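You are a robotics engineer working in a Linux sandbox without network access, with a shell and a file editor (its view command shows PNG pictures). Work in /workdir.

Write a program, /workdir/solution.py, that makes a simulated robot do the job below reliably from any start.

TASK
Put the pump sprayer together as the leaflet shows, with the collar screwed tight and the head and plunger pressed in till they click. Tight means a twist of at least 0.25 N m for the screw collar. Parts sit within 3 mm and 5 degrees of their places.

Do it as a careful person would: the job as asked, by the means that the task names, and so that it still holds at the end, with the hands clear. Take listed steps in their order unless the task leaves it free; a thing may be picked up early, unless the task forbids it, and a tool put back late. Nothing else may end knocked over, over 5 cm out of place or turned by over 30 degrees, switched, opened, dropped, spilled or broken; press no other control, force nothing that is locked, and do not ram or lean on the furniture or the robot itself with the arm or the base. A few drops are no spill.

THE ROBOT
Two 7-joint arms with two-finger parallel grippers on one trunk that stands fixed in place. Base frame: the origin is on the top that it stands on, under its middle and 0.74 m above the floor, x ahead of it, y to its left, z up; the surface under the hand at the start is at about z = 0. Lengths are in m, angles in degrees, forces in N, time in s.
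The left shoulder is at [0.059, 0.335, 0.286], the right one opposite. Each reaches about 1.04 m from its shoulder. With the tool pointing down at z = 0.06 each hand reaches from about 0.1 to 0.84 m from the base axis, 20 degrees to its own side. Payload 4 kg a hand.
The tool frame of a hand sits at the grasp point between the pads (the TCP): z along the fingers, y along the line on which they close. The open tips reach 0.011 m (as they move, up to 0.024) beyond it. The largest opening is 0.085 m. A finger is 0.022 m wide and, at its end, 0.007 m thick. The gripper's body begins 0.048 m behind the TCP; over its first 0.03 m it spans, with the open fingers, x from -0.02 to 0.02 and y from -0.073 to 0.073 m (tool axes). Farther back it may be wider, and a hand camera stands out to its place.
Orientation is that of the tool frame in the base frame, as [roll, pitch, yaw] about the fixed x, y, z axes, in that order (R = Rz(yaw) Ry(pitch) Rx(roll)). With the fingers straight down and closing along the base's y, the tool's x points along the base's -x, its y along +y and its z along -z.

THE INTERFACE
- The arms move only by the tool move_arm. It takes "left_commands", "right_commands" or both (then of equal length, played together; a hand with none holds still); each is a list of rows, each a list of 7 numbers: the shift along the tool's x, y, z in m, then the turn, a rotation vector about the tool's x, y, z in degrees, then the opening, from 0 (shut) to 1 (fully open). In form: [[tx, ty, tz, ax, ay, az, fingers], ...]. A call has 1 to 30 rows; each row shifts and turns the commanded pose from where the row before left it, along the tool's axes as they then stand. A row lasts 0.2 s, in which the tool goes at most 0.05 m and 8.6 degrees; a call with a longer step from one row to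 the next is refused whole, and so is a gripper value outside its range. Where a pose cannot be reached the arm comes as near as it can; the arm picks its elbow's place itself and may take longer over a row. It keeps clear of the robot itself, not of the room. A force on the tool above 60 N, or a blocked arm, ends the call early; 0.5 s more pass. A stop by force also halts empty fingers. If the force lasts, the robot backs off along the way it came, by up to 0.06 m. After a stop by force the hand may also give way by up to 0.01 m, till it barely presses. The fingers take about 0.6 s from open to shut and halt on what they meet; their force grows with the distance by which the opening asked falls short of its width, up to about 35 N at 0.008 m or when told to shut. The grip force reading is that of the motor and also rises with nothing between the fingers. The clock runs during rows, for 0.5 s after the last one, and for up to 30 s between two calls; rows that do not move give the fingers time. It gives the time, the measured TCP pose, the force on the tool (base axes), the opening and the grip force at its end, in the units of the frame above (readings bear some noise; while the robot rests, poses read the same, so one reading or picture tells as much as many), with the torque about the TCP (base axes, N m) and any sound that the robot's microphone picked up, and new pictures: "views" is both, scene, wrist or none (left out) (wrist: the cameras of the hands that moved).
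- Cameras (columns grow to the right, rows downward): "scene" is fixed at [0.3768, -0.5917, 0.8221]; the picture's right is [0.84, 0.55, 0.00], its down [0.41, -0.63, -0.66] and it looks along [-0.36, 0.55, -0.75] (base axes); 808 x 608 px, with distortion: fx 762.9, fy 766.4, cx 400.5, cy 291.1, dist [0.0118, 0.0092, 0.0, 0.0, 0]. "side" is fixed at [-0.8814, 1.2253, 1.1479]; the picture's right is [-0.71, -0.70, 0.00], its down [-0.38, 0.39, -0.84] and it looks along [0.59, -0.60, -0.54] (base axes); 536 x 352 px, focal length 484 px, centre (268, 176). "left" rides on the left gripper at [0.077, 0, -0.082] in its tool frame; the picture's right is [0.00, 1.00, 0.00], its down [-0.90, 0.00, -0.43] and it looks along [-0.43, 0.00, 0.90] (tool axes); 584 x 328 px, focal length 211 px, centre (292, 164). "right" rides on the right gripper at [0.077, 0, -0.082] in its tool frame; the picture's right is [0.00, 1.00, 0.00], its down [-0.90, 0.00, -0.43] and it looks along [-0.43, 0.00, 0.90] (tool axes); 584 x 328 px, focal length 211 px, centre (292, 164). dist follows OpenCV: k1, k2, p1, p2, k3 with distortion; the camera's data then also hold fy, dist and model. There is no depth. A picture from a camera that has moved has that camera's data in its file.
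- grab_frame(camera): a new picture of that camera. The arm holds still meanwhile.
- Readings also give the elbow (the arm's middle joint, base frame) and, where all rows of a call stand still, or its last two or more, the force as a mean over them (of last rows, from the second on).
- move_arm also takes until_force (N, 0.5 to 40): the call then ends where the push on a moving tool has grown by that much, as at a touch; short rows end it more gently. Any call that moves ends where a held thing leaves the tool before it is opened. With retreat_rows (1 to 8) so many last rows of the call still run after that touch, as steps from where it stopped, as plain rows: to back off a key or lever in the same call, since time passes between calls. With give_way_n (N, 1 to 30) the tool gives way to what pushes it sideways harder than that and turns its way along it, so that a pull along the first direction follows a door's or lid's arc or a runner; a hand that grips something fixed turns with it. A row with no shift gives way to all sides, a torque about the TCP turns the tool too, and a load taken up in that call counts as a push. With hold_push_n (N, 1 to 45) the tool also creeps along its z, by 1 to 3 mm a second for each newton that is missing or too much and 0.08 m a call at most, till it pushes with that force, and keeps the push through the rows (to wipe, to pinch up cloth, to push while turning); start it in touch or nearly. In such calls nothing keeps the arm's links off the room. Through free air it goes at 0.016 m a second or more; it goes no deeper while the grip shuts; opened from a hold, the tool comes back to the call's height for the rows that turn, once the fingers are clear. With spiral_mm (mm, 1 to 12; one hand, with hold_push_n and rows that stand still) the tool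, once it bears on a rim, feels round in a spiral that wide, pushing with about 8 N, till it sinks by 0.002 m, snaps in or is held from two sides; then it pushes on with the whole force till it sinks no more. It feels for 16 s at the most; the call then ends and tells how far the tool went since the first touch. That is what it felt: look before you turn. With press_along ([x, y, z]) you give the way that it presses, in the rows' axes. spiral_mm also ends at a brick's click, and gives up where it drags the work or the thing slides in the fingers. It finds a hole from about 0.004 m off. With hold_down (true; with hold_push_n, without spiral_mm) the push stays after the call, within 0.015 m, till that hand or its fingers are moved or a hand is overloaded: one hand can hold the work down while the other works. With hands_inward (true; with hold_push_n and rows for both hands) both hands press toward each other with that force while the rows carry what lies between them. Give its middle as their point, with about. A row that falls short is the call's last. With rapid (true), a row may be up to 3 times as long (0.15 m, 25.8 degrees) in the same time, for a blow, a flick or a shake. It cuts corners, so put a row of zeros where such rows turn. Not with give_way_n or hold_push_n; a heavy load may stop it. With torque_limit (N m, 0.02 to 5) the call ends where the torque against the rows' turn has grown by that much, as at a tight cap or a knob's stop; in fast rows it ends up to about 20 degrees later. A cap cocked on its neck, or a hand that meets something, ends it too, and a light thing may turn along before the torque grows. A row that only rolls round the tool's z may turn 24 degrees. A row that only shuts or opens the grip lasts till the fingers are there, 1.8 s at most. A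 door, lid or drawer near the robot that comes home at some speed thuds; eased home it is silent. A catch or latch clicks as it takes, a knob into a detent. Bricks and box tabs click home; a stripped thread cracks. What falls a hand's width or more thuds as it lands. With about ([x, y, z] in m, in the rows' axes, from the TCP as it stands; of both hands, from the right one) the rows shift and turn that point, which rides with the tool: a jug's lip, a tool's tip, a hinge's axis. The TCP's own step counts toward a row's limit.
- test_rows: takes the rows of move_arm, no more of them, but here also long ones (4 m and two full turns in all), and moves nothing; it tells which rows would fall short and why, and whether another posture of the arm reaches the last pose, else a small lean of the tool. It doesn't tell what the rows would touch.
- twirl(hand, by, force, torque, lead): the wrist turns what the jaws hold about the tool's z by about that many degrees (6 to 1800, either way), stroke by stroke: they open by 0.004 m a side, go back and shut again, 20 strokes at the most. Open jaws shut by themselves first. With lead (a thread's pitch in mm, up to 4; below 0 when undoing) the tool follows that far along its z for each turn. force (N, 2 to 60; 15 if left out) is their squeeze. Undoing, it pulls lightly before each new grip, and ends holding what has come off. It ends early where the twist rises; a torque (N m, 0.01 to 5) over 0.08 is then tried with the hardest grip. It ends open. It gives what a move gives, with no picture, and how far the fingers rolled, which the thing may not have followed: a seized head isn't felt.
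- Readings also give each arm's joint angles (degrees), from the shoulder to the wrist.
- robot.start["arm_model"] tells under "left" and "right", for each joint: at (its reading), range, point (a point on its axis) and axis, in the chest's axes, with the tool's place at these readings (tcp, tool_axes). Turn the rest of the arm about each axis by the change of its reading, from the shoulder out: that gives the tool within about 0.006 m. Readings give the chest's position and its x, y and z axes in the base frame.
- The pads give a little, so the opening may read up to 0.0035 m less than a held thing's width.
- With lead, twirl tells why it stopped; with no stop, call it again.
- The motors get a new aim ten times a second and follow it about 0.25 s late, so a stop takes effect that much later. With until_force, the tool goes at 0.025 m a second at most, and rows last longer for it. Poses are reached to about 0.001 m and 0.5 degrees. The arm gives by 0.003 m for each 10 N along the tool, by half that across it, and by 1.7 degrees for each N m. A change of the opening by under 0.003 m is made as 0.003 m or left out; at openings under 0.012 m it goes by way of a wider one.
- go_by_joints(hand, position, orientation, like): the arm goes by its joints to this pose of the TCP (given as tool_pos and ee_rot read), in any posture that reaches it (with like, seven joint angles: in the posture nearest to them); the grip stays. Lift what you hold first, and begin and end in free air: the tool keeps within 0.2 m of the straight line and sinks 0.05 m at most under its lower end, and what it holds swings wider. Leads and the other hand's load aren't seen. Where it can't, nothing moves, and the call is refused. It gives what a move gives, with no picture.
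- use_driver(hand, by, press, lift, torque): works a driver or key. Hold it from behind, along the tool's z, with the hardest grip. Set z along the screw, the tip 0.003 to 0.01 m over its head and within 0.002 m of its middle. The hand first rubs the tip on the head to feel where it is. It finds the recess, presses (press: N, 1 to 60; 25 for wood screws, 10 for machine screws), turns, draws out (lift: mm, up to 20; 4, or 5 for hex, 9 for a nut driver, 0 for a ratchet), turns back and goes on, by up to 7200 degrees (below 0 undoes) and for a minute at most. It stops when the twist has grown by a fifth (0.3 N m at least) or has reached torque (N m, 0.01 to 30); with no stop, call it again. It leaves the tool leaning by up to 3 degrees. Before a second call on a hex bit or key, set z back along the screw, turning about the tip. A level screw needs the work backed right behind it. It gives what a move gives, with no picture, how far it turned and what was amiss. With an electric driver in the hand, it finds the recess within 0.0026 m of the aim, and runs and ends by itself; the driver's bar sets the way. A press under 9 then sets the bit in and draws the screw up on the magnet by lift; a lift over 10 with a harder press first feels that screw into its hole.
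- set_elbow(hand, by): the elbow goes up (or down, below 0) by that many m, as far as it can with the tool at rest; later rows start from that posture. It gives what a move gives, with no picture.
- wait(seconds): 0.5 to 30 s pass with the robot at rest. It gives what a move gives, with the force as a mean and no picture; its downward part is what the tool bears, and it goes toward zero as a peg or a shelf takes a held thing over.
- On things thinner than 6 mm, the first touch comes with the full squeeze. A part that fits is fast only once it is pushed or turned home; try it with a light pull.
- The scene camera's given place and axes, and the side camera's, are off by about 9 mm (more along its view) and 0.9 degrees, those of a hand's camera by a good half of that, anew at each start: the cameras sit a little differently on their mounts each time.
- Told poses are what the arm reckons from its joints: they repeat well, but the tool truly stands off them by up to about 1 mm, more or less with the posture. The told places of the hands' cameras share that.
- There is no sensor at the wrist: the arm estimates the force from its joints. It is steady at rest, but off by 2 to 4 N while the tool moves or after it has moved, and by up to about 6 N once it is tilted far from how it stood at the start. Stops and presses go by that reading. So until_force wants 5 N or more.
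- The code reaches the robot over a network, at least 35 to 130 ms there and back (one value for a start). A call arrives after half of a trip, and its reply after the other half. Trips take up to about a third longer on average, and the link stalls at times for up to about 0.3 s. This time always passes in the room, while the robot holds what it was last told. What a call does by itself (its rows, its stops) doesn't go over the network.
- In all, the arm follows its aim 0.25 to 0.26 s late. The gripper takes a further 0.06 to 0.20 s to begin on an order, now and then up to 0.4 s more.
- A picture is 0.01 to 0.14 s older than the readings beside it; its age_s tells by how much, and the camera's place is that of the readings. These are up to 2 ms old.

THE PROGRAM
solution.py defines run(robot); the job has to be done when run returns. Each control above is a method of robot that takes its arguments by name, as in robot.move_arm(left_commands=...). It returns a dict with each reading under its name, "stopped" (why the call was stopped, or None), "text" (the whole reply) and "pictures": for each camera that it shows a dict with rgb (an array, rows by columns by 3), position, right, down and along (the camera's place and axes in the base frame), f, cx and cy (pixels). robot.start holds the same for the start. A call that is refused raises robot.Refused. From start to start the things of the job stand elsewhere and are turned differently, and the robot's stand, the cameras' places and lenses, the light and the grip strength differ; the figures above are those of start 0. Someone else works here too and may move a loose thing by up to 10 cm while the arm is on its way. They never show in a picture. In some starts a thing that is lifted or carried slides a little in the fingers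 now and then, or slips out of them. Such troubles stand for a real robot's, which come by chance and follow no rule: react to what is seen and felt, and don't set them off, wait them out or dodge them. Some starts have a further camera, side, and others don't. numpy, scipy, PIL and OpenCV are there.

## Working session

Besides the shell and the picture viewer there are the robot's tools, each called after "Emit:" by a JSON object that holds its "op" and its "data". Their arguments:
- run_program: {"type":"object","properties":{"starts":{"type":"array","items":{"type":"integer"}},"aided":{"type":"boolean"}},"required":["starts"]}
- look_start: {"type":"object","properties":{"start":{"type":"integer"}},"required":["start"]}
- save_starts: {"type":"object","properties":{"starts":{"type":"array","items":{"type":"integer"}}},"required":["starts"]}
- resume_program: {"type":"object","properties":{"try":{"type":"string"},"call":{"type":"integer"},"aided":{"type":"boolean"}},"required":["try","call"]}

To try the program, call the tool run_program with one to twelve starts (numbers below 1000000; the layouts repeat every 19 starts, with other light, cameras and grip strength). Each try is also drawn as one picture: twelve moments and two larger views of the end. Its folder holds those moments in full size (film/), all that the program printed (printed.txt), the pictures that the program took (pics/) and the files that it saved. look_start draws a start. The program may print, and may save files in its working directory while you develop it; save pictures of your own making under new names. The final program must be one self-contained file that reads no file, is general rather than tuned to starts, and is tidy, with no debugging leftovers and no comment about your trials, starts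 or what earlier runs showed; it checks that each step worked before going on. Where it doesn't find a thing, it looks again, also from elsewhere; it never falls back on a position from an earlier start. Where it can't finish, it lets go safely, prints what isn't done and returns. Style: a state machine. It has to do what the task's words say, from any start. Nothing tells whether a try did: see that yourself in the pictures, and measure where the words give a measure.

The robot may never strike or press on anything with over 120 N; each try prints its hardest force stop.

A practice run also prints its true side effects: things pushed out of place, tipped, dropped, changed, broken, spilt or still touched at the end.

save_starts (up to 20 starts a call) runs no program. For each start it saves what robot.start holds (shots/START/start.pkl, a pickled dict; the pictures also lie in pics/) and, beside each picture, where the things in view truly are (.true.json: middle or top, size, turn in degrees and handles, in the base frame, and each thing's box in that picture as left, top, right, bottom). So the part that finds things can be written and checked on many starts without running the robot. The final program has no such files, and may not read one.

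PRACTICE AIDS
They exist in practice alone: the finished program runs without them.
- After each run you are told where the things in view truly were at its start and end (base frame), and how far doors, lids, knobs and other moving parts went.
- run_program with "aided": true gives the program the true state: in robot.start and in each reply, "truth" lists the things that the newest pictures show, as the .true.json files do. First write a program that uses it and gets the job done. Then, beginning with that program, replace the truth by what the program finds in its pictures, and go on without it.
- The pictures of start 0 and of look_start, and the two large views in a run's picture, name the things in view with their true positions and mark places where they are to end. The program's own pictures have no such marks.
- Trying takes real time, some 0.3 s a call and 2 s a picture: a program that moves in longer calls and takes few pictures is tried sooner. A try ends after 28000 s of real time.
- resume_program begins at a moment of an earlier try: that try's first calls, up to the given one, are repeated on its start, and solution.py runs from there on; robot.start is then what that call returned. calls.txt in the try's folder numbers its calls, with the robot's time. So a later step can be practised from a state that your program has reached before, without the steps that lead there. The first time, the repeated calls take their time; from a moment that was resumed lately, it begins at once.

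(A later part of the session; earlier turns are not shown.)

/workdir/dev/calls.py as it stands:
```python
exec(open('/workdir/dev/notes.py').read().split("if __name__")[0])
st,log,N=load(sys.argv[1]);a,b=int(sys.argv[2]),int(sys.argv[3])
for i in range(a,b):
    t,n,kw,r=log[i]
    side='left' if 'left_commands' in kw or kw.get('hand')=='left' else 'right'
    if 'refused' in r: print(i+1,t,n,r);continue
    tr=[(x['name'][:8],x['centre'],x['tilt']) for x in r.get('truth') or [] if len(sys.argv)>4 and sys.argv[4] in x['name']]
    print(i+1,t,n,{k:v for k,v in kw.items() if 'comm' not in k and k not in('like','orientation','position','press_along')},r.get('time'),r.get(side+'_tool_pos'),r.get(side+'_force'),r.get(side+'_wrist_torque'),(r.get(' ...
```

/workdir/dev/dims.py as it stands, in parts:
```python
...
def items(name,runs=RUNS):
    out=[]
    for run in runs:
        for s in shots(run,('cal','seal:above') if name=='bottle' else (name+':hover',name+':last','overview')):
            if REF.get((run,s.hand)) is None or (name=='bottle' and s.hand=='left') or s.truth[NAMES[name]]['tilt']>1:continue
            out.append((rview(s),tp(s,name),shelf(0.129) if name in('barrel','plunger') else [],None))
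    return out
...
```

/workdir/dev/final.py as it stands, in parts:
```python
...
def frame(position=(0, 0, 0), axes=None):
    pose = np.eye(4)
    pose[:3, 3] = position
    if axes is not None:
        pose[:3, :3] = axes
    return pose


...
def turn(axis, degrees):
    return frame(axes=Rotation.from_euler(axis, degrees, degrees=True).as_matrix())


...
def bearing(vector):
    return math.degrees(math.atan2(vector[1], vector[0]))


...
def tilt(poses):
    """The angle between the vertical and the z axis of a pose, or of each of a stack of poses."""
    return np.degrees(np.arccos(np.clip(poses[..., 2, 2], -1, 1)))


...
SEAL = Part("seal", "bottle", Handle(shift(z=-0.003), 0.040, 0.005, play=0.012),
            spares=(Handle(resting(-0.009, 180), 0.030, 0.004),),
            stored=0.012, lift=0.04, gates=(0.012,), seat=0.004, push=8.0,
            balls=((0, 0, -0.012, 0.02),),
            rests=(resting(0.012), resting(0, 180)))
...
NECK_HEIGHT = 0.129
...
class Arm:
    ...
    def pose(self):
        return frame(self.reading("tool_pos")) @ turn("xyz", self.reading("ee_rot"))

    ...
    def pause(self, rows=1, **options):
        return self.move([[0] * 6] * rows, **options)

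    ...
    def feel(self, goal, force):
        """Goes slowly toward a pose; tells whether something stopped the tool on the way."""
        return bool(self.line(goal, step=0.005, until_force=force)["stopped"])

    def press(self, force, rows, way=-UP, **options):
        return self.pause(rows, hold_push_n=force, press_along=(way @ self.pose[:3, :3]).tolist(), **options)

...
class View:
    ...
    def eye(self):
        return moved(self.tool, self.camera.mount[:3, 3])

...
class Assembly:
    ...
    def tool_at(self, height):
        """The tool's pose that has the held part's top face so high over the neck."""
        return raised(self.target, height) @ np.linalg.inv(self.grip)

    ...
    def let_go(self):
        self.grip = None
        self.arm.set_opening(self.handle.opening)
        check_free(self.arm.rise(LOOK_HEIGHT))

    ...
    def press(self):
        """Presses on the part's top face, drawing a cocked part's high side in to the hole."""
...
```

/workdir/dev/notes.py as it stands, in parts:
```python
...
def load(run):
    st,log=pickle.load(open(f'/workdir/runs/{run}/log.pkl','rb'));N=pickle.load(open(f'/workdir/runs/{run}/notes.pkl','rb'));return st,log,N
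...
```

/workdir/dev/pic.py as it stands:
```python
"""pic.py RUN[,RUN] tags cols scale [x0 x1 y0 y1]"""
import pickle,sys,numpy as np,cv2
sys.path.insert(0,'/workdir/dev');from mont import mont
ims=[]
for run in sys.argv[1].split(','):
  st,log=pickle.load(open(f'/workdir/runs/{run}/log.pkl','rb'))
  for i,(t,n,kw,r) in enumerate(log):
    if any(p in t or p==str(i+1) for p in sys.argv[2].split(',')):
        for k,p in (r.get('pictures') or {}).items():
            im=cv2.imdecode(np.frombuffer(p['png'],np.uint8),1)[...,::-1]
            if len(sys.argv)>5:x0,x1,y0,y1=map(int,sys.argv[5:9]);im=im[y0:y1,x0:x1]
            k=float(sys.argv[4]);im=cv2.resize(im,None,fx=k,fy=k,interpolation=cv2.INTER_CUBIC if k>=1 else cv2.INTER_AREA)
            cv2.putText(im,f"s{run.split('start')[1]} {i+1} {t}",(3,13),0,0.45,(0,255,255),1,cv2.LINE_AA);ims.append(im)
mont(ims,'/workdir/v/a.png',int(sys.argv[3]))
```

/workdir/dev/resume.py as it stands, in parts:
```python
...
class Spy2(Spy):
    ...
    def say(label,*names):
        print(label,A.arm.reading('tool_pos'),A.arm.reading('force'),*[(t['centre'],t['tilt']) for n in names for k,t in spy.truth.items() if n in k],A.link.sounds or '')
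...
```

View /workdir/v/a.png

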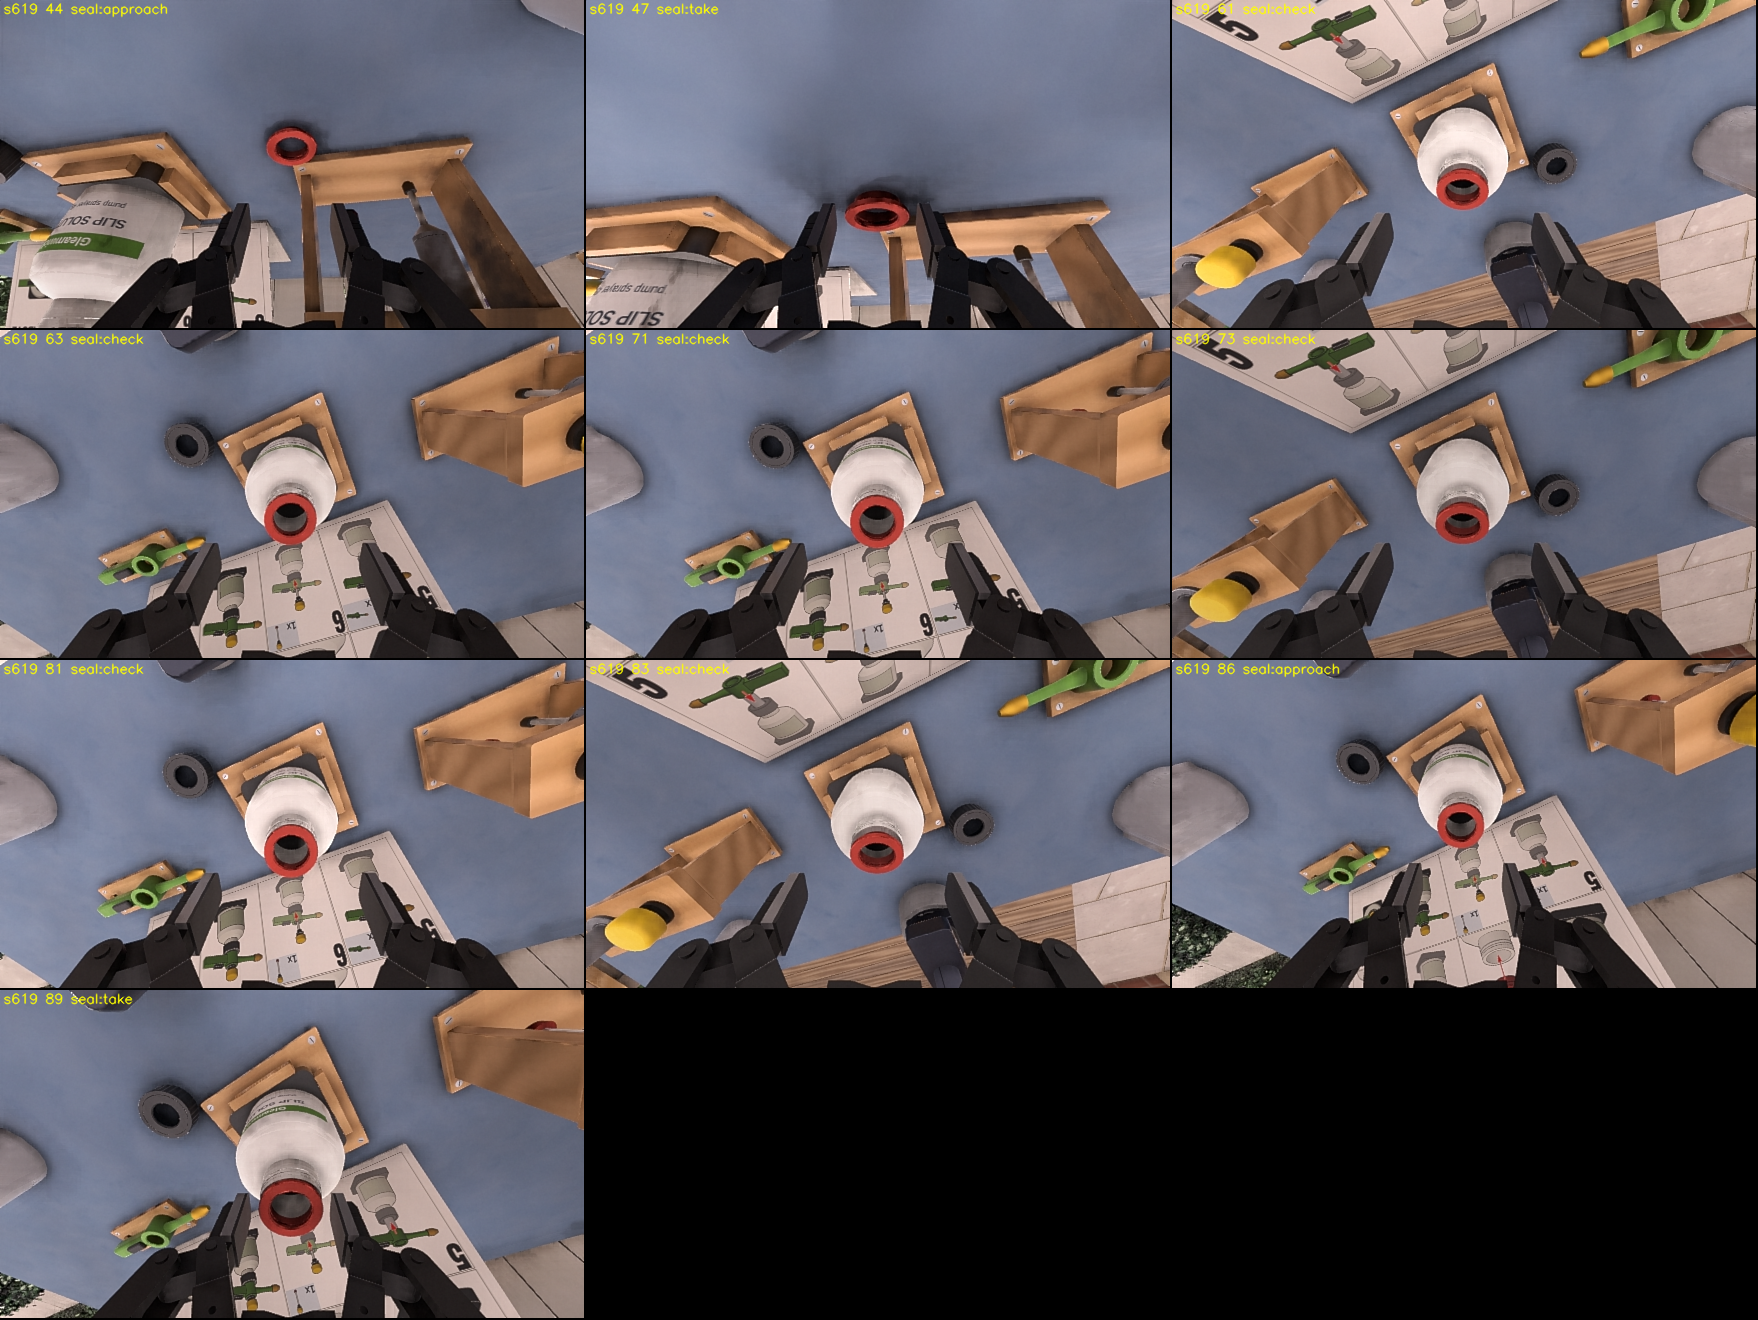

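```bash
cd /workdir; export OMP_NUM_THREADS=1; cat dev/notes.py; cat > /tmp/t.py <<'E'
exec(open('/workdir/dev/notes.py').read().split("if __name__")[0])
import glob,os
for d in sorted(glob.glob('/workdir/runs/05[1-4]_*')):
    r=os.path.basename(d)
    try: N=pickle.load(open(d+'/notes.pkl','rb'))
    except Exception as e: print(r,e);continue
    s=[n for n in N if n['part']=='seal']
    tk=[n for n in s if n['state']=='take' and n['grip'] is not None]
    if not tk: print(r,'none');continue
    g=tk[0]['grip'];T=tk[0]['table']['seal']
    ck=[(round(float(tilt(n['table']['seal']))),round(n['table']['seal'][2,3],4)) for n in s if n['state']=='check']
    ft=[np.round(n['table']['seal'][2,3],4) for n in s if n['state']=='fit']
    print(r,int(r.split('start')[1])%19,tk[0]['arm'],np.round(T[:2,3],3),'lean',round(180-float(tilt(g))),'fit',ft,'check',ck)
E
python /tmp/t.py
```

```text
"""notes.py RUN [from [to]] : states with estimates against the truth"""
exec(open('/workdir/dev/data.py').read())
def load(run):
    st,log=pickle.load(open(f'/workdir/runs/{run}/log.pkl','rb'));N=pickle.load(open(f'/workdir/runs/{run}/notes.pkl','rb'));return st,log,N
def truth_at(st,log,i):
    truth={t['name']:t for t in st.get('truth') or []}
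    for t,n,kw,r in log[:i]:
        if n!='test_rows':truth.update({x['name']:x for x in r.get('truth') or []})
    return truth
SIZE={'seal':0.012,'barrel':0.156,'collar':0.022,'head':0.031,'plunger':0.118}
def centre(name,pose): return moved(pose,(0.002*(name=='head'),0,-SIZE[name]/2))
if __name__=='__main__':
    st,log,N=load(sys.argv[1]);a=int(sys.argv[2]) if len(sys.argv)>2 else 0;b=int(sys.argv[3]) if len(sys.argv)>3 else 10**6
    for n in N:
        if not a<=n['i']<=b:continue
        tr=truth_at(st,log,n['i']).get(NAMES[n['part']]);o=''
        r=[x[3] for x in log[:n['i']] if 'left_tool_pos' in x[3]][-1]
        pose=toolpose(r,n['arm'])@n['grip'] if n['grip'] is not None else n['table'].get(n['part'])
        if pose is not None:
            o='est %s t%.0f'%(centre(n['part'],pose).round(3),tilt(pose))
            if tr and n['state'] not in('fit','tighten','press','take'):o+=' err %s t%d'%(((centre(n['part'],pose)-tr['centre'])*1e3).round(1),tr['tilt'])
        print(n['i'],'%.0fs'%n['time'],'cpu%.0f'%n['cpu'],n['arm'][0],n['part'],n['state'],o,*[s[1] for s in n['scores']],(n['err'] or '')[:60])
051_start500 6 right [0.094 0.066] lean 5 fit [np.float64(0.1395)] check [(0, np.float64(0.1321))]
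051_start501 7 right [0.211 0.108] lean 0 fit [np.float64(0.1391)] check [(1, np.float64(0.1314))]
051_start502 8 right [0.126 0.213] lean 0 fit [np.float64(0.137)] check [(0, np.float64(0.132))]
051_start503 9 right [0.145 0.132] lean 15 fit [np.float64(0.1404)] check [(14, np.float64(0.1364)), (0, np.float64(0.1317))]
051_start504 10 right [0.14  0.111] lean 0 fit [np.float64(0.1382)] check [(0, np.float64(0.1321))]
051_start505 11 right [0.168 0.167] lean 30 fit [np.float64(0.1399)] check [(0, np.float64(0.1323))]
051_start506 12 right [0.054 0.112] lean 0 fit [np.float64(0.1385)] check [(0, np.float64(0.1335))]
051_start507 13 right [0.116 0.159] lean 0 fit [np.float64(0.1388)] check [(0, np.float64(0.132))]
051_start508 14 right [0.13 0.23] lean 20 fit [np.float64(0.1392)] check [(0, np.float64(0.1319))]
051_start509 15 right [0.152 0.092] lean 5 fit [np.float64(0.1388)] check [(0, np.float64(0.1335))]
051_start510 16 right [0.037 0.217] lean 10 fit [np.float64(0.1384)] check [(0, np.float64(0.1324))]
051_start511 17 right [0.139 0.185] lean 10 fit [np.float64(0.141)] check [(0, np.float64(0.1316))]
052_start512 18 right [0.038 0.196] lean 0 fit [np.float64(0.1356)] check [(0, np.float64(0.1321))]
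052_start513 0 right [0.06 0.23] lean 15 fit [np.float64(0.1401)] check [(0, np.float64(0.1325))]
052_start514 1 right [0.096 0.189] lean 0 fit [np.float64(0.137)] check [(0, np.float64(0.1335))]
052_start515 2 right [0.111 0.19 ] lean 0 fit [np.float64(0.138)] check [(0, np.float64(0.1321))]
052_start516 3 right [0.214 0.109] lean 5 fit [np.float64(0.1369)] check [(0, np.float64(0.1318))]
052_start517 4 right [0.163 0.143] lean 10 fit [np.float64(0.1387)] check [(0, np.float64(0.1316))]
052_start518 5 right [0.032 0.085] lean 10 fit [np.float64(0.1387)] check [(0, np.float64(0.1316))]
052_start519 6 right [0.094 0.066] lean 10 fit [np.float64(0.1373)] check [(0, np.float64(0.132))]
052_start520 7 right [0.211 0.108] lean 0 fit [np.float64(0.1384)] check [(0, np.float64(0.132))]
052_start521 8 right [0.08  0.244] lean 25 fit [np.float64(0.1385)] check [(0, np.float64(0.1324))]
052_start522 9 right [0.145 0.131] lean 15 fit [np.float64(0.1384)] check [(0, np.float64(0.1321))]
052_start523 10 right [0.139 0.111] lean 0 fit [np.float64(0.1378)] check [(0, np.float64(0.1318))]
053_start600 11 right [0.168 0.168] lean 30 fit [np.float64(0.14)] check [(0, np.float64(0.1321))]
053_start601 12 right [0.054 0.111] lean 0 fit [np.float64(0.1375)] check [(13, np.float64(0.1364)), (1, np.float64(0.1314))]
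053_start602 13 right [0.115 0.159] lean 0 fit [np.float64(0.1394)] check [(0, np.float64(0.1318))]
053_start603 14 right [0.131 0.23 ] lean 20 fit [np.float64(0.1399)] check [(0, np.float64(0.1316))]
053_start604 15 right [0.152 0.093] lean 5 fit [np.float64(0.1381)] check [(0, np.float64(0.1321))]
053_start605 16 right [0.038 0.216] lean 5 fit [np.float64(0.1407)] check [(0, np.float64(0.1322))]
053_start606 17 right [0.14  0.185] lean 15 fit [np.float64(0.1397)] check [(0, np.float64(0.1318))]
053_start607 18 right [0.038 0.197] lean 0 fit [np.float64(0.1359)] check [(0, np.float64(0.1319))]
053_start608 0 right [0.061 0.23 ] lean 15 fit [np.float64(0.1397)] check [(0, np.float64(0.1318))]
053_start609 1 right [0.096 0.189] lean 0 fit [np.float64(0.137)] check [(0, np.float64(0.1318))]
053_start610 none
053_start611 3 right [0.214 0.11 ] lean 5 fit [np.float64(0.1378)] check [(12, np.float64(0.1366)), (0, np.float64(0.1342))]
054_start610 2 right [0.11 0.19] lean 0 fit [np.float64(0.1379)] check [(0, np.float64(0.1312))]
054_start612 4 right [0.162 0.143] lean 5 fit [np.float64(0.1388)] check [(0, np.float64(0.1328))]
054_start613 5 right [0.032 0.084] lean 10 fit [np.float64(0.1375)] check [(0, np.float64(0.1322))]
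054_start614 6 right [0.094 0.065] lean 5 fit [np.float64(0.1388)] check [(0, np.float64(0.1322))]
054_start615 7 right [0.212 0.108] lean 0 fit [np.float64(0.1376)] check [(0, np.float64(0.1318))]
054_start616 8 right [0.08  0.244] lean 25 fit [np.float64(0.1404)] check [(13, np.float64(0.1367)), (0, np.float64(0.1319))]
054_start617 9 right [0.145 0.131] lean 10 fit [np.float64(0.1379)] check [(0, np.float64(0.1329))]
054_start618 10 right [0.139 0.112] lean 0 fit [np.float64(0.1373)] check [(0, np.float64(0.1321))]
054_start619 11 right [0.167 0.169] lean 25 fit [np.float64(0.1405)] check [(13, np.float64(0.1362)), (13, np.float64(0.1362)), (13, np.float64(0.1364))]
054_start620 12 right [0.054 0.112] lean 0 fit [np.float64(0.1377)] check [(0, np.float64(0.1315))]
054_start621 13 right [0.043 0.139] lean 0 fit [np.float64(0.1371)] check [(0, np.float64(0.132))]
054_start622 14 right [0.131 0.231] lean 0 fit [] check []
```

```bash
cd /workdir; export OMP_NUM_THREADS=1; python dev/calls.py 054_start622 40 58 | cut -c1-200; cat dev/resume.py; sed -n 1,60p dev/p/40_shapes.py; cat > /tmp/t.py <<'E'
exec(open('/workdir/dev/sim.py').read())
for run in ('054_start622','053_start603'):
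    st,log,N=load(run)
    for i in range(40,57):
        r=log[i][3]
        if 'right_tool_pos' in r: print(i+1,log[i][0],log[i][1],r['right_tool_pos'],r['right_ee_rot'],r['right_joint angles'],[ (k,str(v)[:200]) for k,v in r.items() if 'reach' in k])
        else: print(r)
E
python /tmp/t.py
```

```text
41 seal:calibrate_other_hand move_arm {'views': 'wrist'} 149.5 [0.2103, -0.001, 0.1998] [-0.6, 0.6, 1.2] [0.0, 0.08, -0.09]   []
42 seal:approach move_arm {} 158.0 [0.2103, -0.001, 0.1997] [-0.6, 0.6, 1.2] [0.0, 0.1, -0.06]   []
43 seal:approach go_by_joints {'hand': 'right'} 165.8 [0.1821, 0.129, 0.1999] [1.7, -0.4, 0.8] [0.24, 0.14, 0.03]   []
44 seal:approach move_arm {} 167.7 [0.1301, 0.2298, 0.0857] [0.7, -0.8, 0.5] [0.29, 0.07, 0.05]   []
45 seal:approach move_arm {'views': 'wrist'} 168.5 [0.1303, 0.2297, 0.0861] [0.8, -0.8, 0.6] [0.26, 0.08, 0.04]   []
46 seal:take move_arm {} 169.6 [0.1305, 0.2308, 0.058] [1.5, -0.9, 2.5] [0.25, 0.12, 0.06]   []
47 seal:take move_arm {'until_force': 10} 171.5 [0.1306, 0.2303, 0.0267] [1.8, 0.9, 2.4] [-0.13, 0.12, -0.08]   []
48 seal:take move_arm {'views': 'wrist'} 172.2 [0.1306, 0.2304, 0.027] [1.8, 0.8, 2.5] [-0.1, 0.09, -0.05]   []
49 seal:take move_arm {} 173.9 [0.1303, 0.2306, 0.0276] [1.5, 1.1, 2.9] [-0.02, 0.11, -0.06]   []
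50 seal:lift move_arm {'until_force': 12} 176.1 [0.1312, 0.2304, 0.0671] [0.7, -0.4, -1.2] [0.13, 0.02, -0.07]   []
51 seal:put_back move_arm {'until_force': 7} 179.0 [0.1304, 0.2304, 0.0281] [0.2, 0.9, 0.9] [0.02, -0.1, 0.03]   []
52 seal:put_back move_arm {} 180.3 [0.1299, 0.2308, 0.0279] [0.7, 0.8, 0.8] [0.0, -0.02, 0.0]   []
53 seal:put_back move_arm {} 181.5 [0.1297, 0.2304, 0.0875] [-1.3, -0.2, -1.1] [0.14, -0.16, -0.02]   []
54 seal:search move_arm {} 182.8 [0.1297, 0.2304, 0.0875] [-1.2, -0.2, -1.1] [0.14, -0.16, -0.02]   []
55 seal:recover move_arm {} 184.3 [0.1297, 0.2304, 0.0875] [-1.3, -0.1, -1.2] [0.12, -0.13, 0.01]   []
56 seal:recover move_arm {} 185.2 [0.13, 0.2311, 0.1162] [-0.3, 0.8, -1.5] [-0.04, -0.02, -0.04]   []
57 seal:recover move_arm {} 186.2 [0.13, 0.231, 0.1154] [-0.2, 0.7, -1.6] [-0.04, -0.02, -0.04]   []
58 seal:recover move_arm {} 186.9 [0.13, 0.231, 0.1155] [-0.2, 0.8, -1.5] [-0.05, 0.01, -0.04]   []
"""resume.py RUN CALL SCRIPT : solution.py that rebuilds the machine as it was after that call and runs go(A, spy)"""
exec(open('/workdir/dev/notes.py').read().split("if __name__")[0])
import base64,subprocess
run,call=sys.argv[1],int(sys.argv[2]);st,log,N=load(run)
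n=[x for x in N if x['i']<=call][-1]
L=lambda v:None if v is None else np.asarray(v).tolist()
S=dict(model=st['arm_model'],table={k:L(v) for k,v in n['table'].items()},stores={k:L(v) for k,v in N[1]['table'].items()},necks={N[0]['arm']:L(N[0]['table']['bottle']),N[1]['arm']:L(N[1]['table']['bottle'])},
  arm=n['arm'],part=n['part'],grip=L(n['grip']),taken=L(n['taken']),mounts={k:L(v) for k,v in N[1]['mounts'].items()},gains={k:L(v) for k,v in N[1]['gains'].items()})
open('/tmp/x.py','w').write('\nS='+repr(S)+'''
class Spy2(Spy):
    def __getattr__(s,n):
        f=Spy.__getattr__(s,n)
        def g(**kw):
            r=f(**kw);s.truth.update({t['name']:t for t in LOG[-1][3].get('truth') or []});return r
        return g
def run(robot):
    spy=Spy2(robot);spy.truth={};spy.start={**robot.start,'arm_model':S['model']};A=Assembly(spy);M=lambda v:None if v is None else np.array(v)
    A.table=Table({k:M(v) for k,v in S['table'].items()});A.stores={p:M(S['stores'][p.name]) for p in STEPS}
    A.arm=A.arms[S['arm']=='right'];A.done=[p.name for p in STEPS].index(S['part']);A.grip=M(S['grip']);A.taken=M(S['taken']);A.handle=A.part.handle
    A.fast={p for p in STEPS[2:A.done]}
    for a in A.arms:
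        c=Camera.__new__(Camera);c.mount=c.told_mount=M(S['mounts'][a.side]);c.gains=M(S['gains'][a.side]);a.camera=c;A.necks[a]=M(S['necks'][a.side])
        a.opening=0.0 if a is A.arm and A.grip is not None else a.width
    def say(label,*names):
        print(label,A.arm.reading('tool_pos'),A.arm.reading('force'),*[(t['centre'],t['tilt']) for n in names for k,t in spy.truth.items() if n in k],A.link.sounds or '')
    try: go(A,spy,say)
    finally:
        pickle.dump((pack(spy.start),LOG),open('log.pkl','wb'));pickle.dump(NOTES,open('notes.pkl','wb'))
'''+open(sys.argv[3]).read())
subprocess.run(['/workdir/dev/build.sh','/tmp/x.py'])


# ---------------------------------------------------------------- what things look like

EDGE_SPACING = 0.002


def circle(radius, height, spacing):
    """Points round a level circle, and the tangents there."""
    angles = np.linspace(0, 2 * np.pi, max(12, round(2 * np.pi * radius / spacing)), endpoint=False)
    outward = np.c_[np.cos(angles), np.sin(angles), 0 * angles]
    return radius * outward + height * UP, np.cross(UP, outward)


def segment(start, end, spacing):
    """Points along a straight line, and the tangents there."""
    count = min(60, max(1, round(np.linalg.norm(end - start) / spacing)))
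    return start + np.outer((np.arange(count) + 0.5) / count, end - start), np.tile(unit(end - start), (count, 1))


def crossing(start, way, low, high):
    """The shares of their way at which rays enter and leave the space between two planes."""
    way = np.where(np.abs(way) < 1e-9, 1e-9, way)
    return np.sort([(low - start) / way, (high - start) / way], axis=0)


class Body:
    """A simple solid of one colour. With rounded edges it is a smaller core grown by that rounding."""

    def __init__(self, colour, rounding, pose):
        self.colour, self.rounding, self.pose = colour, rounding, pose

    def contour(self, eye):
        """Points on the edges that the body shows to an eye, and the tangents there."""
        points, tangents = map(np.vstack, zip(*self.edges(eye)))
        if not self.rounding:
            seen = ~self.hides(points, eye, -2e-4)
            return points[seen], tangents[seen]
        outward = unit(np.cross(tangents, eye - points))
        outward *= np.sign(((points - points.mean(0)) * outward).sum(1, keepdims=True))
        outermost = (points * outward).sum(1) > (outward @ points.T).max(1) - 1e-4
        return (points + self.rounding * outward)[outermost], tangents[outermost]


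class Drum(Body):
    """A cylinder about its own z axis, hollow if it has a bore."""

    def __init__(self, colour, radius, top, bottom, bore=0.0, rounding=0.0, pose=frame()):
        super().__init__(colour, rounding, pose)
        self.radius, self.top, self.bottom, self.bore = radius - rounding, top - rounding, bottom + rounding, bore

    def edges(self, eye):
        near, far = sorted((self.top, self.bottom), key=lambda height: abs(eye[2] - height))
        curves = [circle(self.radius, height, EDGE_SPACING) for height in (near, far)]
        if self.bore:
            curves.append(circle(self.bore, near, EDGE_SPACING))
        if math.hypot(*eye[:2]) > 1.5 * self.radius:
            spread = math.degrees(math.acos(self.radius / math.hypot(*eye[:2])))
            for side in (-1, 1):
                ends = moved(turn("z", bearing(eye) + side * spread), [(self.radius, 0, near), (self.radius, 0, far)])
41 seal:calibrate_other_hand move_arm [0.2103, -0.001, 0.1998] [179.9, 0.0, -173.9] [61.4, 14.8, -4.6, 111.0, 1.4, 54.2, 119.4] []
42 seal:approach move_arm [0.2103, -0.001, 0.1997] [179.9, 0.0, -173.9] [61.4, 14.8, -4.6, 111.0, 1.4, 54.1, 119.4] []
43 seal:approach go_by_joints [0.1821, 0.129, 0.1999] [-179.9, 0.2, 60.0] [75.0, 28.1, 0.3, 89.9, -0.3, 62.2, -14.6] []
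44 seal:approach move_arm [0.1301, 0.2298, 0.0857] [-180.0, -0.1, 60.1] [82.7, 46.6, 0.0, 78.2, 0.1, 55.1, -22.7] []
45 seal:approach move_arm [0.1303, 0.2297, 0.0861] [-180.0, -0.2, 60.1] [82.7, 46.5, -0.1, 78.4, 0.1, 55.0, -22.7] []
46 seal:take move_arm [0.1305, 0.2308, 0.058] [-180.0, -0.1, 60.1] [82.6, 49.0, -0.1, 79.2, 0.2, 51.7, -22.8] []
47 seal:take move_arm [0.1306, 0.2303, 0.0267] [-180.0, -0.1, 60.1] [82.6, 51.7, -0.2, 80.2, 0.2, 47.9, -22.8] []
48 seal:take move_arm [0.1306, 0.2304, 0.027] [-180.0, -0.2, 60.1] [82.6, 51.7, -0.2, 80.3, 0.2, 47.9, -22.8] []
49 seal:take move_arm [0.1303, 0.2306, 0.0276] [-179.9, -0.2, 60.1] [82.6, 51.6, -0.2, 80.2, 0.2, 47.9, -22.8] []
50 seal:lift move_arm [0.1312, 0.2304, 0.0671] [-179.9, -0.2, 60.1] [82.5, 48.2, -0.4, 79.0, 0.4, 52.7, -22.8] []
51 seal:put_back move_arm [0.1304, 0.2304, 0.0281] [-179.9, -0.2, 60.1] [82.5, 51.6, -0.4, 80.3, 0.5, 47.9, -23.0] []
52 seal:put_back move_arm [0.1299, 0.2308, 0.0279] [179.6, -0.1, 60.1] [82.9, 51.8, -0.1, 79.9, 0.7, 48.5, -23.4] []
53 seal:put_back move_arm [0.1297, 0.2304, 0.0875] [179.6, -0.2, 60.1] [82.8, 46.6, -0.4, 77.9, 0.8, 55.6, -23.5] []
54 seal:search move_arm [0.1297, 0.2304, 0.0875] [179.6, -0.1, 60.1] [82.8, 46.6, -0.4, 77.8, 0.8, 55.6, -23.5] []
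55 seal:recover move_arm [0.1297, 0.2304, 0.0875] [179.6, -0.1, 60.1] [82.8, 46.6, -0.4, 77.8, 0.8, 55.6, -23.5] []
56 seal:recover move_arm [0.13, 0.2311, 0.1162] [179.6, -0.2, 60.1] [82.7, 44.5, -0.5, 76.1, 0.9, 59.3, -23.5] [('right hand out of reach, approached as far as the arm can', 'row 2 (row 2: the arm would meet the other arm; short by 0.012 m and 0.0 degrees)')]
57 seal:recover move_arm [0.13, 0.231, 0.1154] [179.6, -0.1, 60.1] [82.7, 44.6, -0.5, 76.1, 0.9, 59.4, -23.5] []
41 seal:calibrate_other_hand move_arm [0.2105, -0.0006, 0.2002] [179.8, 0.0, -173.9] [62.1, 14.7, -3.8, 111.0, 1.1, 54.2, 119.7] []
42 seal:approach move_arm [0.2105, -0.0007, 0.2001] [179.8, 0.0, -173.9] [62.1, 14.7, -3.8, 111.0, 1.1, 54.2, 119.7] []
43 seal:approach go_by_joints [0.1264, 0.2253, 0.1872] [179.8, -19.9, 55.0] [88.9, 29.6, -0.5, 93.9, 17.5, 41.4, -46.0] []
44 seal:approach move_arm [0.1265, 0.2245, 0.0867] [179.9, -20.0, 54.9] [91.5, 38.5, 3.5, 100.6, 20.9, 25.9, -51.8] []
45 seal:approach move_arm [0.1265, 0.2243, 0.087] [179.9, -20.0, 54.9] [91.5, 38.4, 3.5, 100.6, 20.9, 25.9, -51.8] []
46 seal:take move_arm [0.1268, 0.2258, 0.0585] [-179.8, -20.2, 55.3] [92.3, 41.5, 4.9, 101.8, 21.7, 21.2, -53.0] []
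47 seal:take move_arm [0.1279, 0.2245, 0.0278] [179.9, -19.8, 54.9] [93.2, 45.1, 6.5, 102.1, 21.8, 17.8, -54.4] []
48 seal:take move_arm [0.1278, 0.2245, 0.0281] [179.9, -19.8, 54.9] [93.2, 45.0, 6.4, 102.1, 21.8, 17.8, -54.3] []
49 seal:take move_arm [0.1276, 0.2247, 0.0288] [179.9, -20.0, 54.8] [93.6, 45.0, 6.8, 102.1, 21.8, 17.8, -54.6] []
50 seal:lift move_arm [0.127, 0.2253, 0.068] [179.9, -20.0, 54.8] [92.2, 40.5, 4.6, 101.1, 21.0, 23.2, -52.5] []
51 seal:carry move_arm [0.1273, 0.2248, 0.1688] [-179.6, -19.8, 54.7] [88.6, 30.8, -0.3, 95.7, 17.6, 38.0, -46.5] []
52 seal:carry go_by_joints [0.2057, -0.0048, 0.2226] [-179.8, -19.8, 45.4] [75.1, 1.6, 1.7, 126.2, 15.5, 35.5, -39.3] []
53 seal:carry move_arm [0.2055, -0.0041, 0.1826] [179.8, -20.1, 45.1] [75.8, 6.4, 1.8, 130.8, 21.7, 26.8, -47.1] []
54 seal:aim move_arm [0.2057, -0.0053, 0.1703] [179.8, -20.1, 45.1] [76.2, 8.0, 2.3, 132.2, 23.7, 24.1, -49.4] []
55 seal:aim move_arm [0.2059, -0.004, 0.1612] [179.8, -20.1, 45.0] [76.8, 9.4, 3.0, 132.9, 25.4, 22.0, -51.3] []
56 seal:fit move_arm [0.2062, -0.0028, 0.1567] [-179.8, -20.0, 45.4] [76.0, 10.1, 2.8, 133.3, 25.0, 20.6, -50.2] []
57 seal:fit move_arm [0.2059, -0.0034, 0.1573] [-179.8, -20.0, 45.4] [76.0, 9.9, 2.7, 133.4, 24.9, 20.7, -50.0] []
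```

```bash
cd /workdir; export OMP_NUM_THREADS=1; cat dev/t_nudge.py; cat dev/build.sh; sed -n 95,139p dev/p/40_shapes.py
cat > /tmp/g.py <<'E'
def go(A,spy,say):
    arm=A.arm;part=SEAL
    A.target=arm.pose@A.grip;A.target=frame((*A.table['bottle'][:2,3],NECK_HEIGHT),np.eye(3))@turn('z',bearing(A.target[:3,0]))
    arm.pause(views='wrist');say('start','seal','bottle')
    arm.feel(A.tool_at(0.0),7);arm.pause(views='wrist');say('touch','seal');print((arm.pose@A.grip)[:3,3])
    r=arm.press(8,3,spiral_mm=4,views='wrist');print(r['text'][:600]);say('spiral','seal');print((arm.pose@A.grip)[:3,3])
    A.let_go();arm.pause(views='wrist');say('end','seal')
E
python dev/resume.py 054_start619 55 /tmp/g.py
```

```text
"""t_nudge.py [all|failed] : random moves of the seal and the collar in every layout; which have no plan"""
exec(open('/workdir/dev/sim.py').read())
RUNS=['051_start%d'%s for s in range(500,512)]+['052_start%d'%s for s in range(512,519)]
def setup(run,name):
    A,st,log,N=assembly(run,1);part=[p for p in STEPS if p.name==name][0];A.done=STEPS.index(part)
    if name=='collar':A.table['seal']=A.on_axis('bottle',0.004);A.table['barrel']=A.on_axis('bottle',0.044)
    return A,part
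def has_plan(A,part,xy):
    A.table[part.name]=place=frame((*xy,part.stored))
    return next(A.ways(place) if hasattr(A,'ways') else itertools.chain(A.plans(place),A.plans(place,False)),None)
def job(a):
    run,name=a;A,part=setup(run,name);rng=np.random.default_rng(int(run[9:]));home=A.table[name][:2,3].copy();n=0;bad=[]
    sp=A.space(A.arm,part);sol=A.table.solids(part);sol.box(frame(), (-0.09, -0.03, 0), (0.067, 0.03, 0.102))
    while n<40:
        t=rng.uniform(0,2*np.pi);xy=home+rng.uniform(0.05,0.1)*np.array([np.cos(t),np.sin(t)]);pt=np.array([[*xy,0.008]])
        d=min(sol.distance(pt)[0],sp.body.distance(pt)[0])-part.handle.width/2
        if d<0.008 or xy[0]<-0.03:continue
        n+=1
        if d<0.05 and has_plan(A,part,xy) is None:bad.append((run,name,xy,d))
    return bad
def again(b):
    A,part=setup(*b[:2]);r=has_plan(A,part,b[2])
    return b,r
if __name__=='__main__':
  with Pool(2) as P:
    if sys.argv[1]=='all':
        B=[b for r in P.map(job,[(r,n) for r in RUNS for n in('seal','collar')],1) for b in r];pickle.dump(B,open('/tmp/nudge.pkl','wb'));print(len(B),'of',19*80)
        for b in B:print(b[0][9:],b[1],b[2].round(3),'%.0f'%(b[3]*1e3))
    else:
        R=P.map(again,pickle.load(open('/tmp/nudge.pkl','rb')),1);print(sum(r is None for b,r in R),'left of',len(R))
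        for b,r in R:
            if r is None:print(b[0][9:],b[1],b[2].round(3),'%.0f'%(b[3]*1e3))
#!/bin/sh
cd /workdir; python - <<'P'
import glob
open('dev/final.py','w').write('\n\n\n'.join(open(f).read().strip('\n') for f in sorted(glob.glob('dev/p/[1-6]*.py')))+'\n')
P
if [ "$1" = final ]; then cp dev/final.py solution.py; else cat dev/final.py dev/trace.py $1 > solution.py; fi
python -m pyflakes dev/final.py 2>/dev/null; python -c "exec(open('/workdir/solution.py').read())" && wc -l solution.py
    def skin(self):
        ticks = (0, 0.06, 0.35, 0.65, 0.94, 1)
        shares = [share for share in itertools.product(ticks, repeat=3) if share.count(0) + share.count(1) == 1]
        return self.low + np.array(shares) * (self.high - self.low)

    def hides(self, points, eye, margin):
        enter, leave = crossing(points, eye - points, self.low - margin, self.high + margin)
        return np.maximum(enter.max(1), 0) < np.minimum(leave.min(1), 1)


class Plate(Block):
    """A thin box, whose colour shows only on its top, round what stands on it."""

    def skin(self):
        (x0, y0, _), (x1, y1, _) = self.low + 0.005, self.high - 0.005
        corners = np.array([(x, y, self.high[2]) for x, y in ((x0, y0), (x1, y0), (x1, y1), (x0, y1), (x0, y0))])
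        return np.vstack([segment(start, end, 0.015)[0] for start, end in zip(corners, corners[1:])])


RACK_TOP = (Plate("wood", (-0.04, -0.028, 0.128), (0.098, 0.028, 0.131)),)
SHAPES = {
    "leaflet": (Block("white", (0, -0.212, 0), (0.003, 0.212, 0.305), pose=turn("y", 30)),),
    "rack": (Block("wood", (-0.046, -0.033, 0), (0.102, 0.033, 0.129)),),
    "nest": (Plate("wood", (-0.07, -0.07, -0.129), (0.07, 0.07, -0.121)),),
    "bottle": (Drum("white", 0.0203, 0, -0.024, bore=0.0155), Drum("white", 0.0462, -0.022, -0.124, rounding=0.027)),
    "seal": (Drum("red", 0.0202, 0, -0.003, bore=0.0131), Drum("red", 0.015, -0.003, -0.012, bore=0.0131)),
    "barrel": (Drum("grey", 0.0115, 0, -0.0365, bore=0.0091), Drum("grey", 0.0198, -0.0362, -0.0384),
               Drum("grey", 0.0126, -0.038, -0.102), Drum("grey", 0.003, -0.102, -0.157)),
    "collar": (Drum("dark", 0.0261, 0, -0.0216, bore=0.021), Drum("dark", 0.022, -0.0001, -0.003, bore=0.0129)),
    "head": (Drum("green", 0.0189, 0, -0.029, bore=0.0119),
             Block("green", (-0.0916, -0.0107, -0.02), (-0.017, 0.0107, -0.0038), rounding=0.006),
             Block("dark", (-0.0573, -0.0067, -0.0069), (-0.0268, 0.0067, 0.0002), rounding=0.003),
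             Drum("green", 0.0056, 0.072, 0.016, pose=LANCE), Drum("yellow", 0.0075, 0.0848, 0.0717, pose=LANCE)),
    "plunger": (Drum("yellow", 0.0169, 0, -0.0187, rounding=0.004), Drum("dark", 0.0137, -0.018, -0.0263),
                Drum("grey", 0.0042, -0.026, -0.107), Drum("red", 0.0084, -0.1058, -0.1146, rounding=0.001)),
}


def finger_blocks(width):
    """The fingers and their linkage in the tool frame, a little oversize."""
    tip = fingertip(width)
    return [Block("dark", low, high, pose=turn("z", side)) for side in (0, 180) for low, high in (
        ((-0.013, width / 2 - 0.0005, tip - 0.045), (0.013, width / 2 + 0.011, tip + 0.002)),
        ((-0.018, width / 2 + 0.006, -0.09), (0.018, width / 2 + 0.026, tip - 0.02)),
        ((-0.022, width / 2 + 0.002, -0.09), (0.022, width / 2 + 0.036, tip - 0.042)))]
1825 solution.py
```

Emit:
{"op": "resume_program", "data": {"try": "054_start619", "call": 55, "aided": true}}

```text
start 619: the program ran to its end; ended at 202 s after 7 calls; force stops 0; side effects: none; picture: runs/055_start619/film.png
truly, at the start (base frame, m): neck seal middle [0.168, 0.168, 0.006], turned -108.0 degrees; pump barrel middle [0.23, 0.27, 0.092], turned -90.0 degrees; screw collar middle [0.129, -0.101, 0.011], turned -94.0 degrees; sprayer head middle [0.25, -0.248, 0.025], turned -90.0 degrees; pump plunger middle [0.23, 0.21, 0.099], turned -90.0 degrees; sprayer leaflet middle [0.404, -0.103, 0.133], turned -90.0 degrees; sprayer bottle middle [0.21, 0.0, 0.069], turned -90.0 degrees; glass polish tub middle [0.58, 0.52, 0.045], turned -72.0 degrees
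truly, at the end (base frame, m): neck seal middle [0.209, -0.001, 0.127], turned -123.0 degrees; pump barrel middle [0.23, 0.27, 0.092], turned -90.0 degrees; screw collar middle [0.129, -0.101, 0.011], turned -94.0 degrees; sprayer head middle [0.25, -0.248, 0.025], turned -90.0 degrees; pump plunger middle [0.23, 0.21, 0.099], turned -90.0 degrees; sprayer bottle middle [0.21, 0.0, 0.069], turned -90.0 degrees; sprayer leaflet middle [0.404, -0.103, 0.133], turned -90.0 degrees; glass polish tub middle [0.58, 0.52, 0.045], turned -72.0 degrees
start [0.2032, 0.0021, 0.1606] [0.3, 0.9, 1.8] ([0.212, -0.001, 0.139], 0) ([0.21, 0.0, 0.069], 0) 
touch [0.2035, 0.0025, 0.1563] [-0.8, -0.9, 0.5] ([0.212, -0.001, 0.134], 6) 
[2.09945548e-01 1.28499964e-04 1.40388292e-01]
time: 197.9
left_tool_pos: [0.3, 0.5997, 0.3801]
left_ee_rot: [179.8, 0.1, 44.9]
left_force: [-0.9, 1.1, -0.1]
left_mean force: [-0.93, 1.1, -0.09]
left_wrist_torque: [-0.07, -0.28, -0.31]
left_gripper_width: 0.0851
left_grip_force: 0.1
left_joint angles: [-46.1, 6.4, 3.0, 86.2, -0.5, 87.5, 4.2]
left_elbow: [0.0891, 0.3681, 0.7041]
right_tool_pos: [0.1997, 0.002, 0.1547]
right_ee_rot: [179.9, 25.9, 160.6]
right_force: [3.1, -0.7, 9.7]
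right_mean force: [0.12, 0.22, 8.6]
right_wrist_torque: [0.0, -0.02, -0.08]
right_gripper_width: 0.0184
right_grip_force: 28.9
right_joint angles: [86.2, 24.0, -
spiral [0.1997, 0.002, 0.1547] [3.1, -0.7, 9.7] ([0.209, -0.001, 0.133], 8) 
[ 0.206423   -0.00033549  0.13889816]
end [0.1983, 0.0014, 0.2106] [0.2, -0.2, 0.4] ([0.209, -0.001, 0.127], 0)
```

```bash
cd /workdir; export OMP_NUM_THREADS=1; python dev/pic.py 055_start619 1,3,4,7 2 2.5 170 420 120 300; grep -n "seal" dev/e[1-4].py | head -30
```

```text
dev/e1.py:27:        c = T['neck seal']
dev/e2.py:4:    b = T['sprayer bottle']; c = T['neck seal']
dev/e3.py:4:    b = T['sprayer bottle']; c = T['neck seal']
dev/e3.py:13:        d.jaw(h, 0.0, views='both'); tr('neck seal')
dev/e3.py:14:        d.go(h, [c[0], c[1], 0.20], R, views='wrist', tag='S2'); tr('neck seal')
dev/e3.py:15:        d.exact(h, [b[0], b[1], 0.185], R, views='both', tag='S3'); tr('neck seal')
dev/e3.py:16:        d.exact(h, [b[0], b[1], 0.163], R, views='both', tag='S4'); tr('neck seal')
dev/e3.py:17:        d.go(h, [b[0], b[1], 0.135], R, step=0.002, until_force=8, views='both', tag='S5'); tr('neck seal')
dev/e3.py:18:        d.call('move_arm', right_commands=[[0, 0, 0, 0, 0, 0, 0]] * 8, hold_push_n=15, views='both'); d.show(h, 'push'); tr('neck seal')
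dev/e3.py:19:        d.jaw(h, 0.65, views='wrist'); tr('neck seal')
dev/e3.py:20:        d.go(h, [b[0], b[1], 0.19], R, views='both', tag='S6'); tr('neck seal')
dev/e3.py:33:        d.jaw(h, 0.5, views='wrist'); tr('pump barrel'); tr('neck seal')
```

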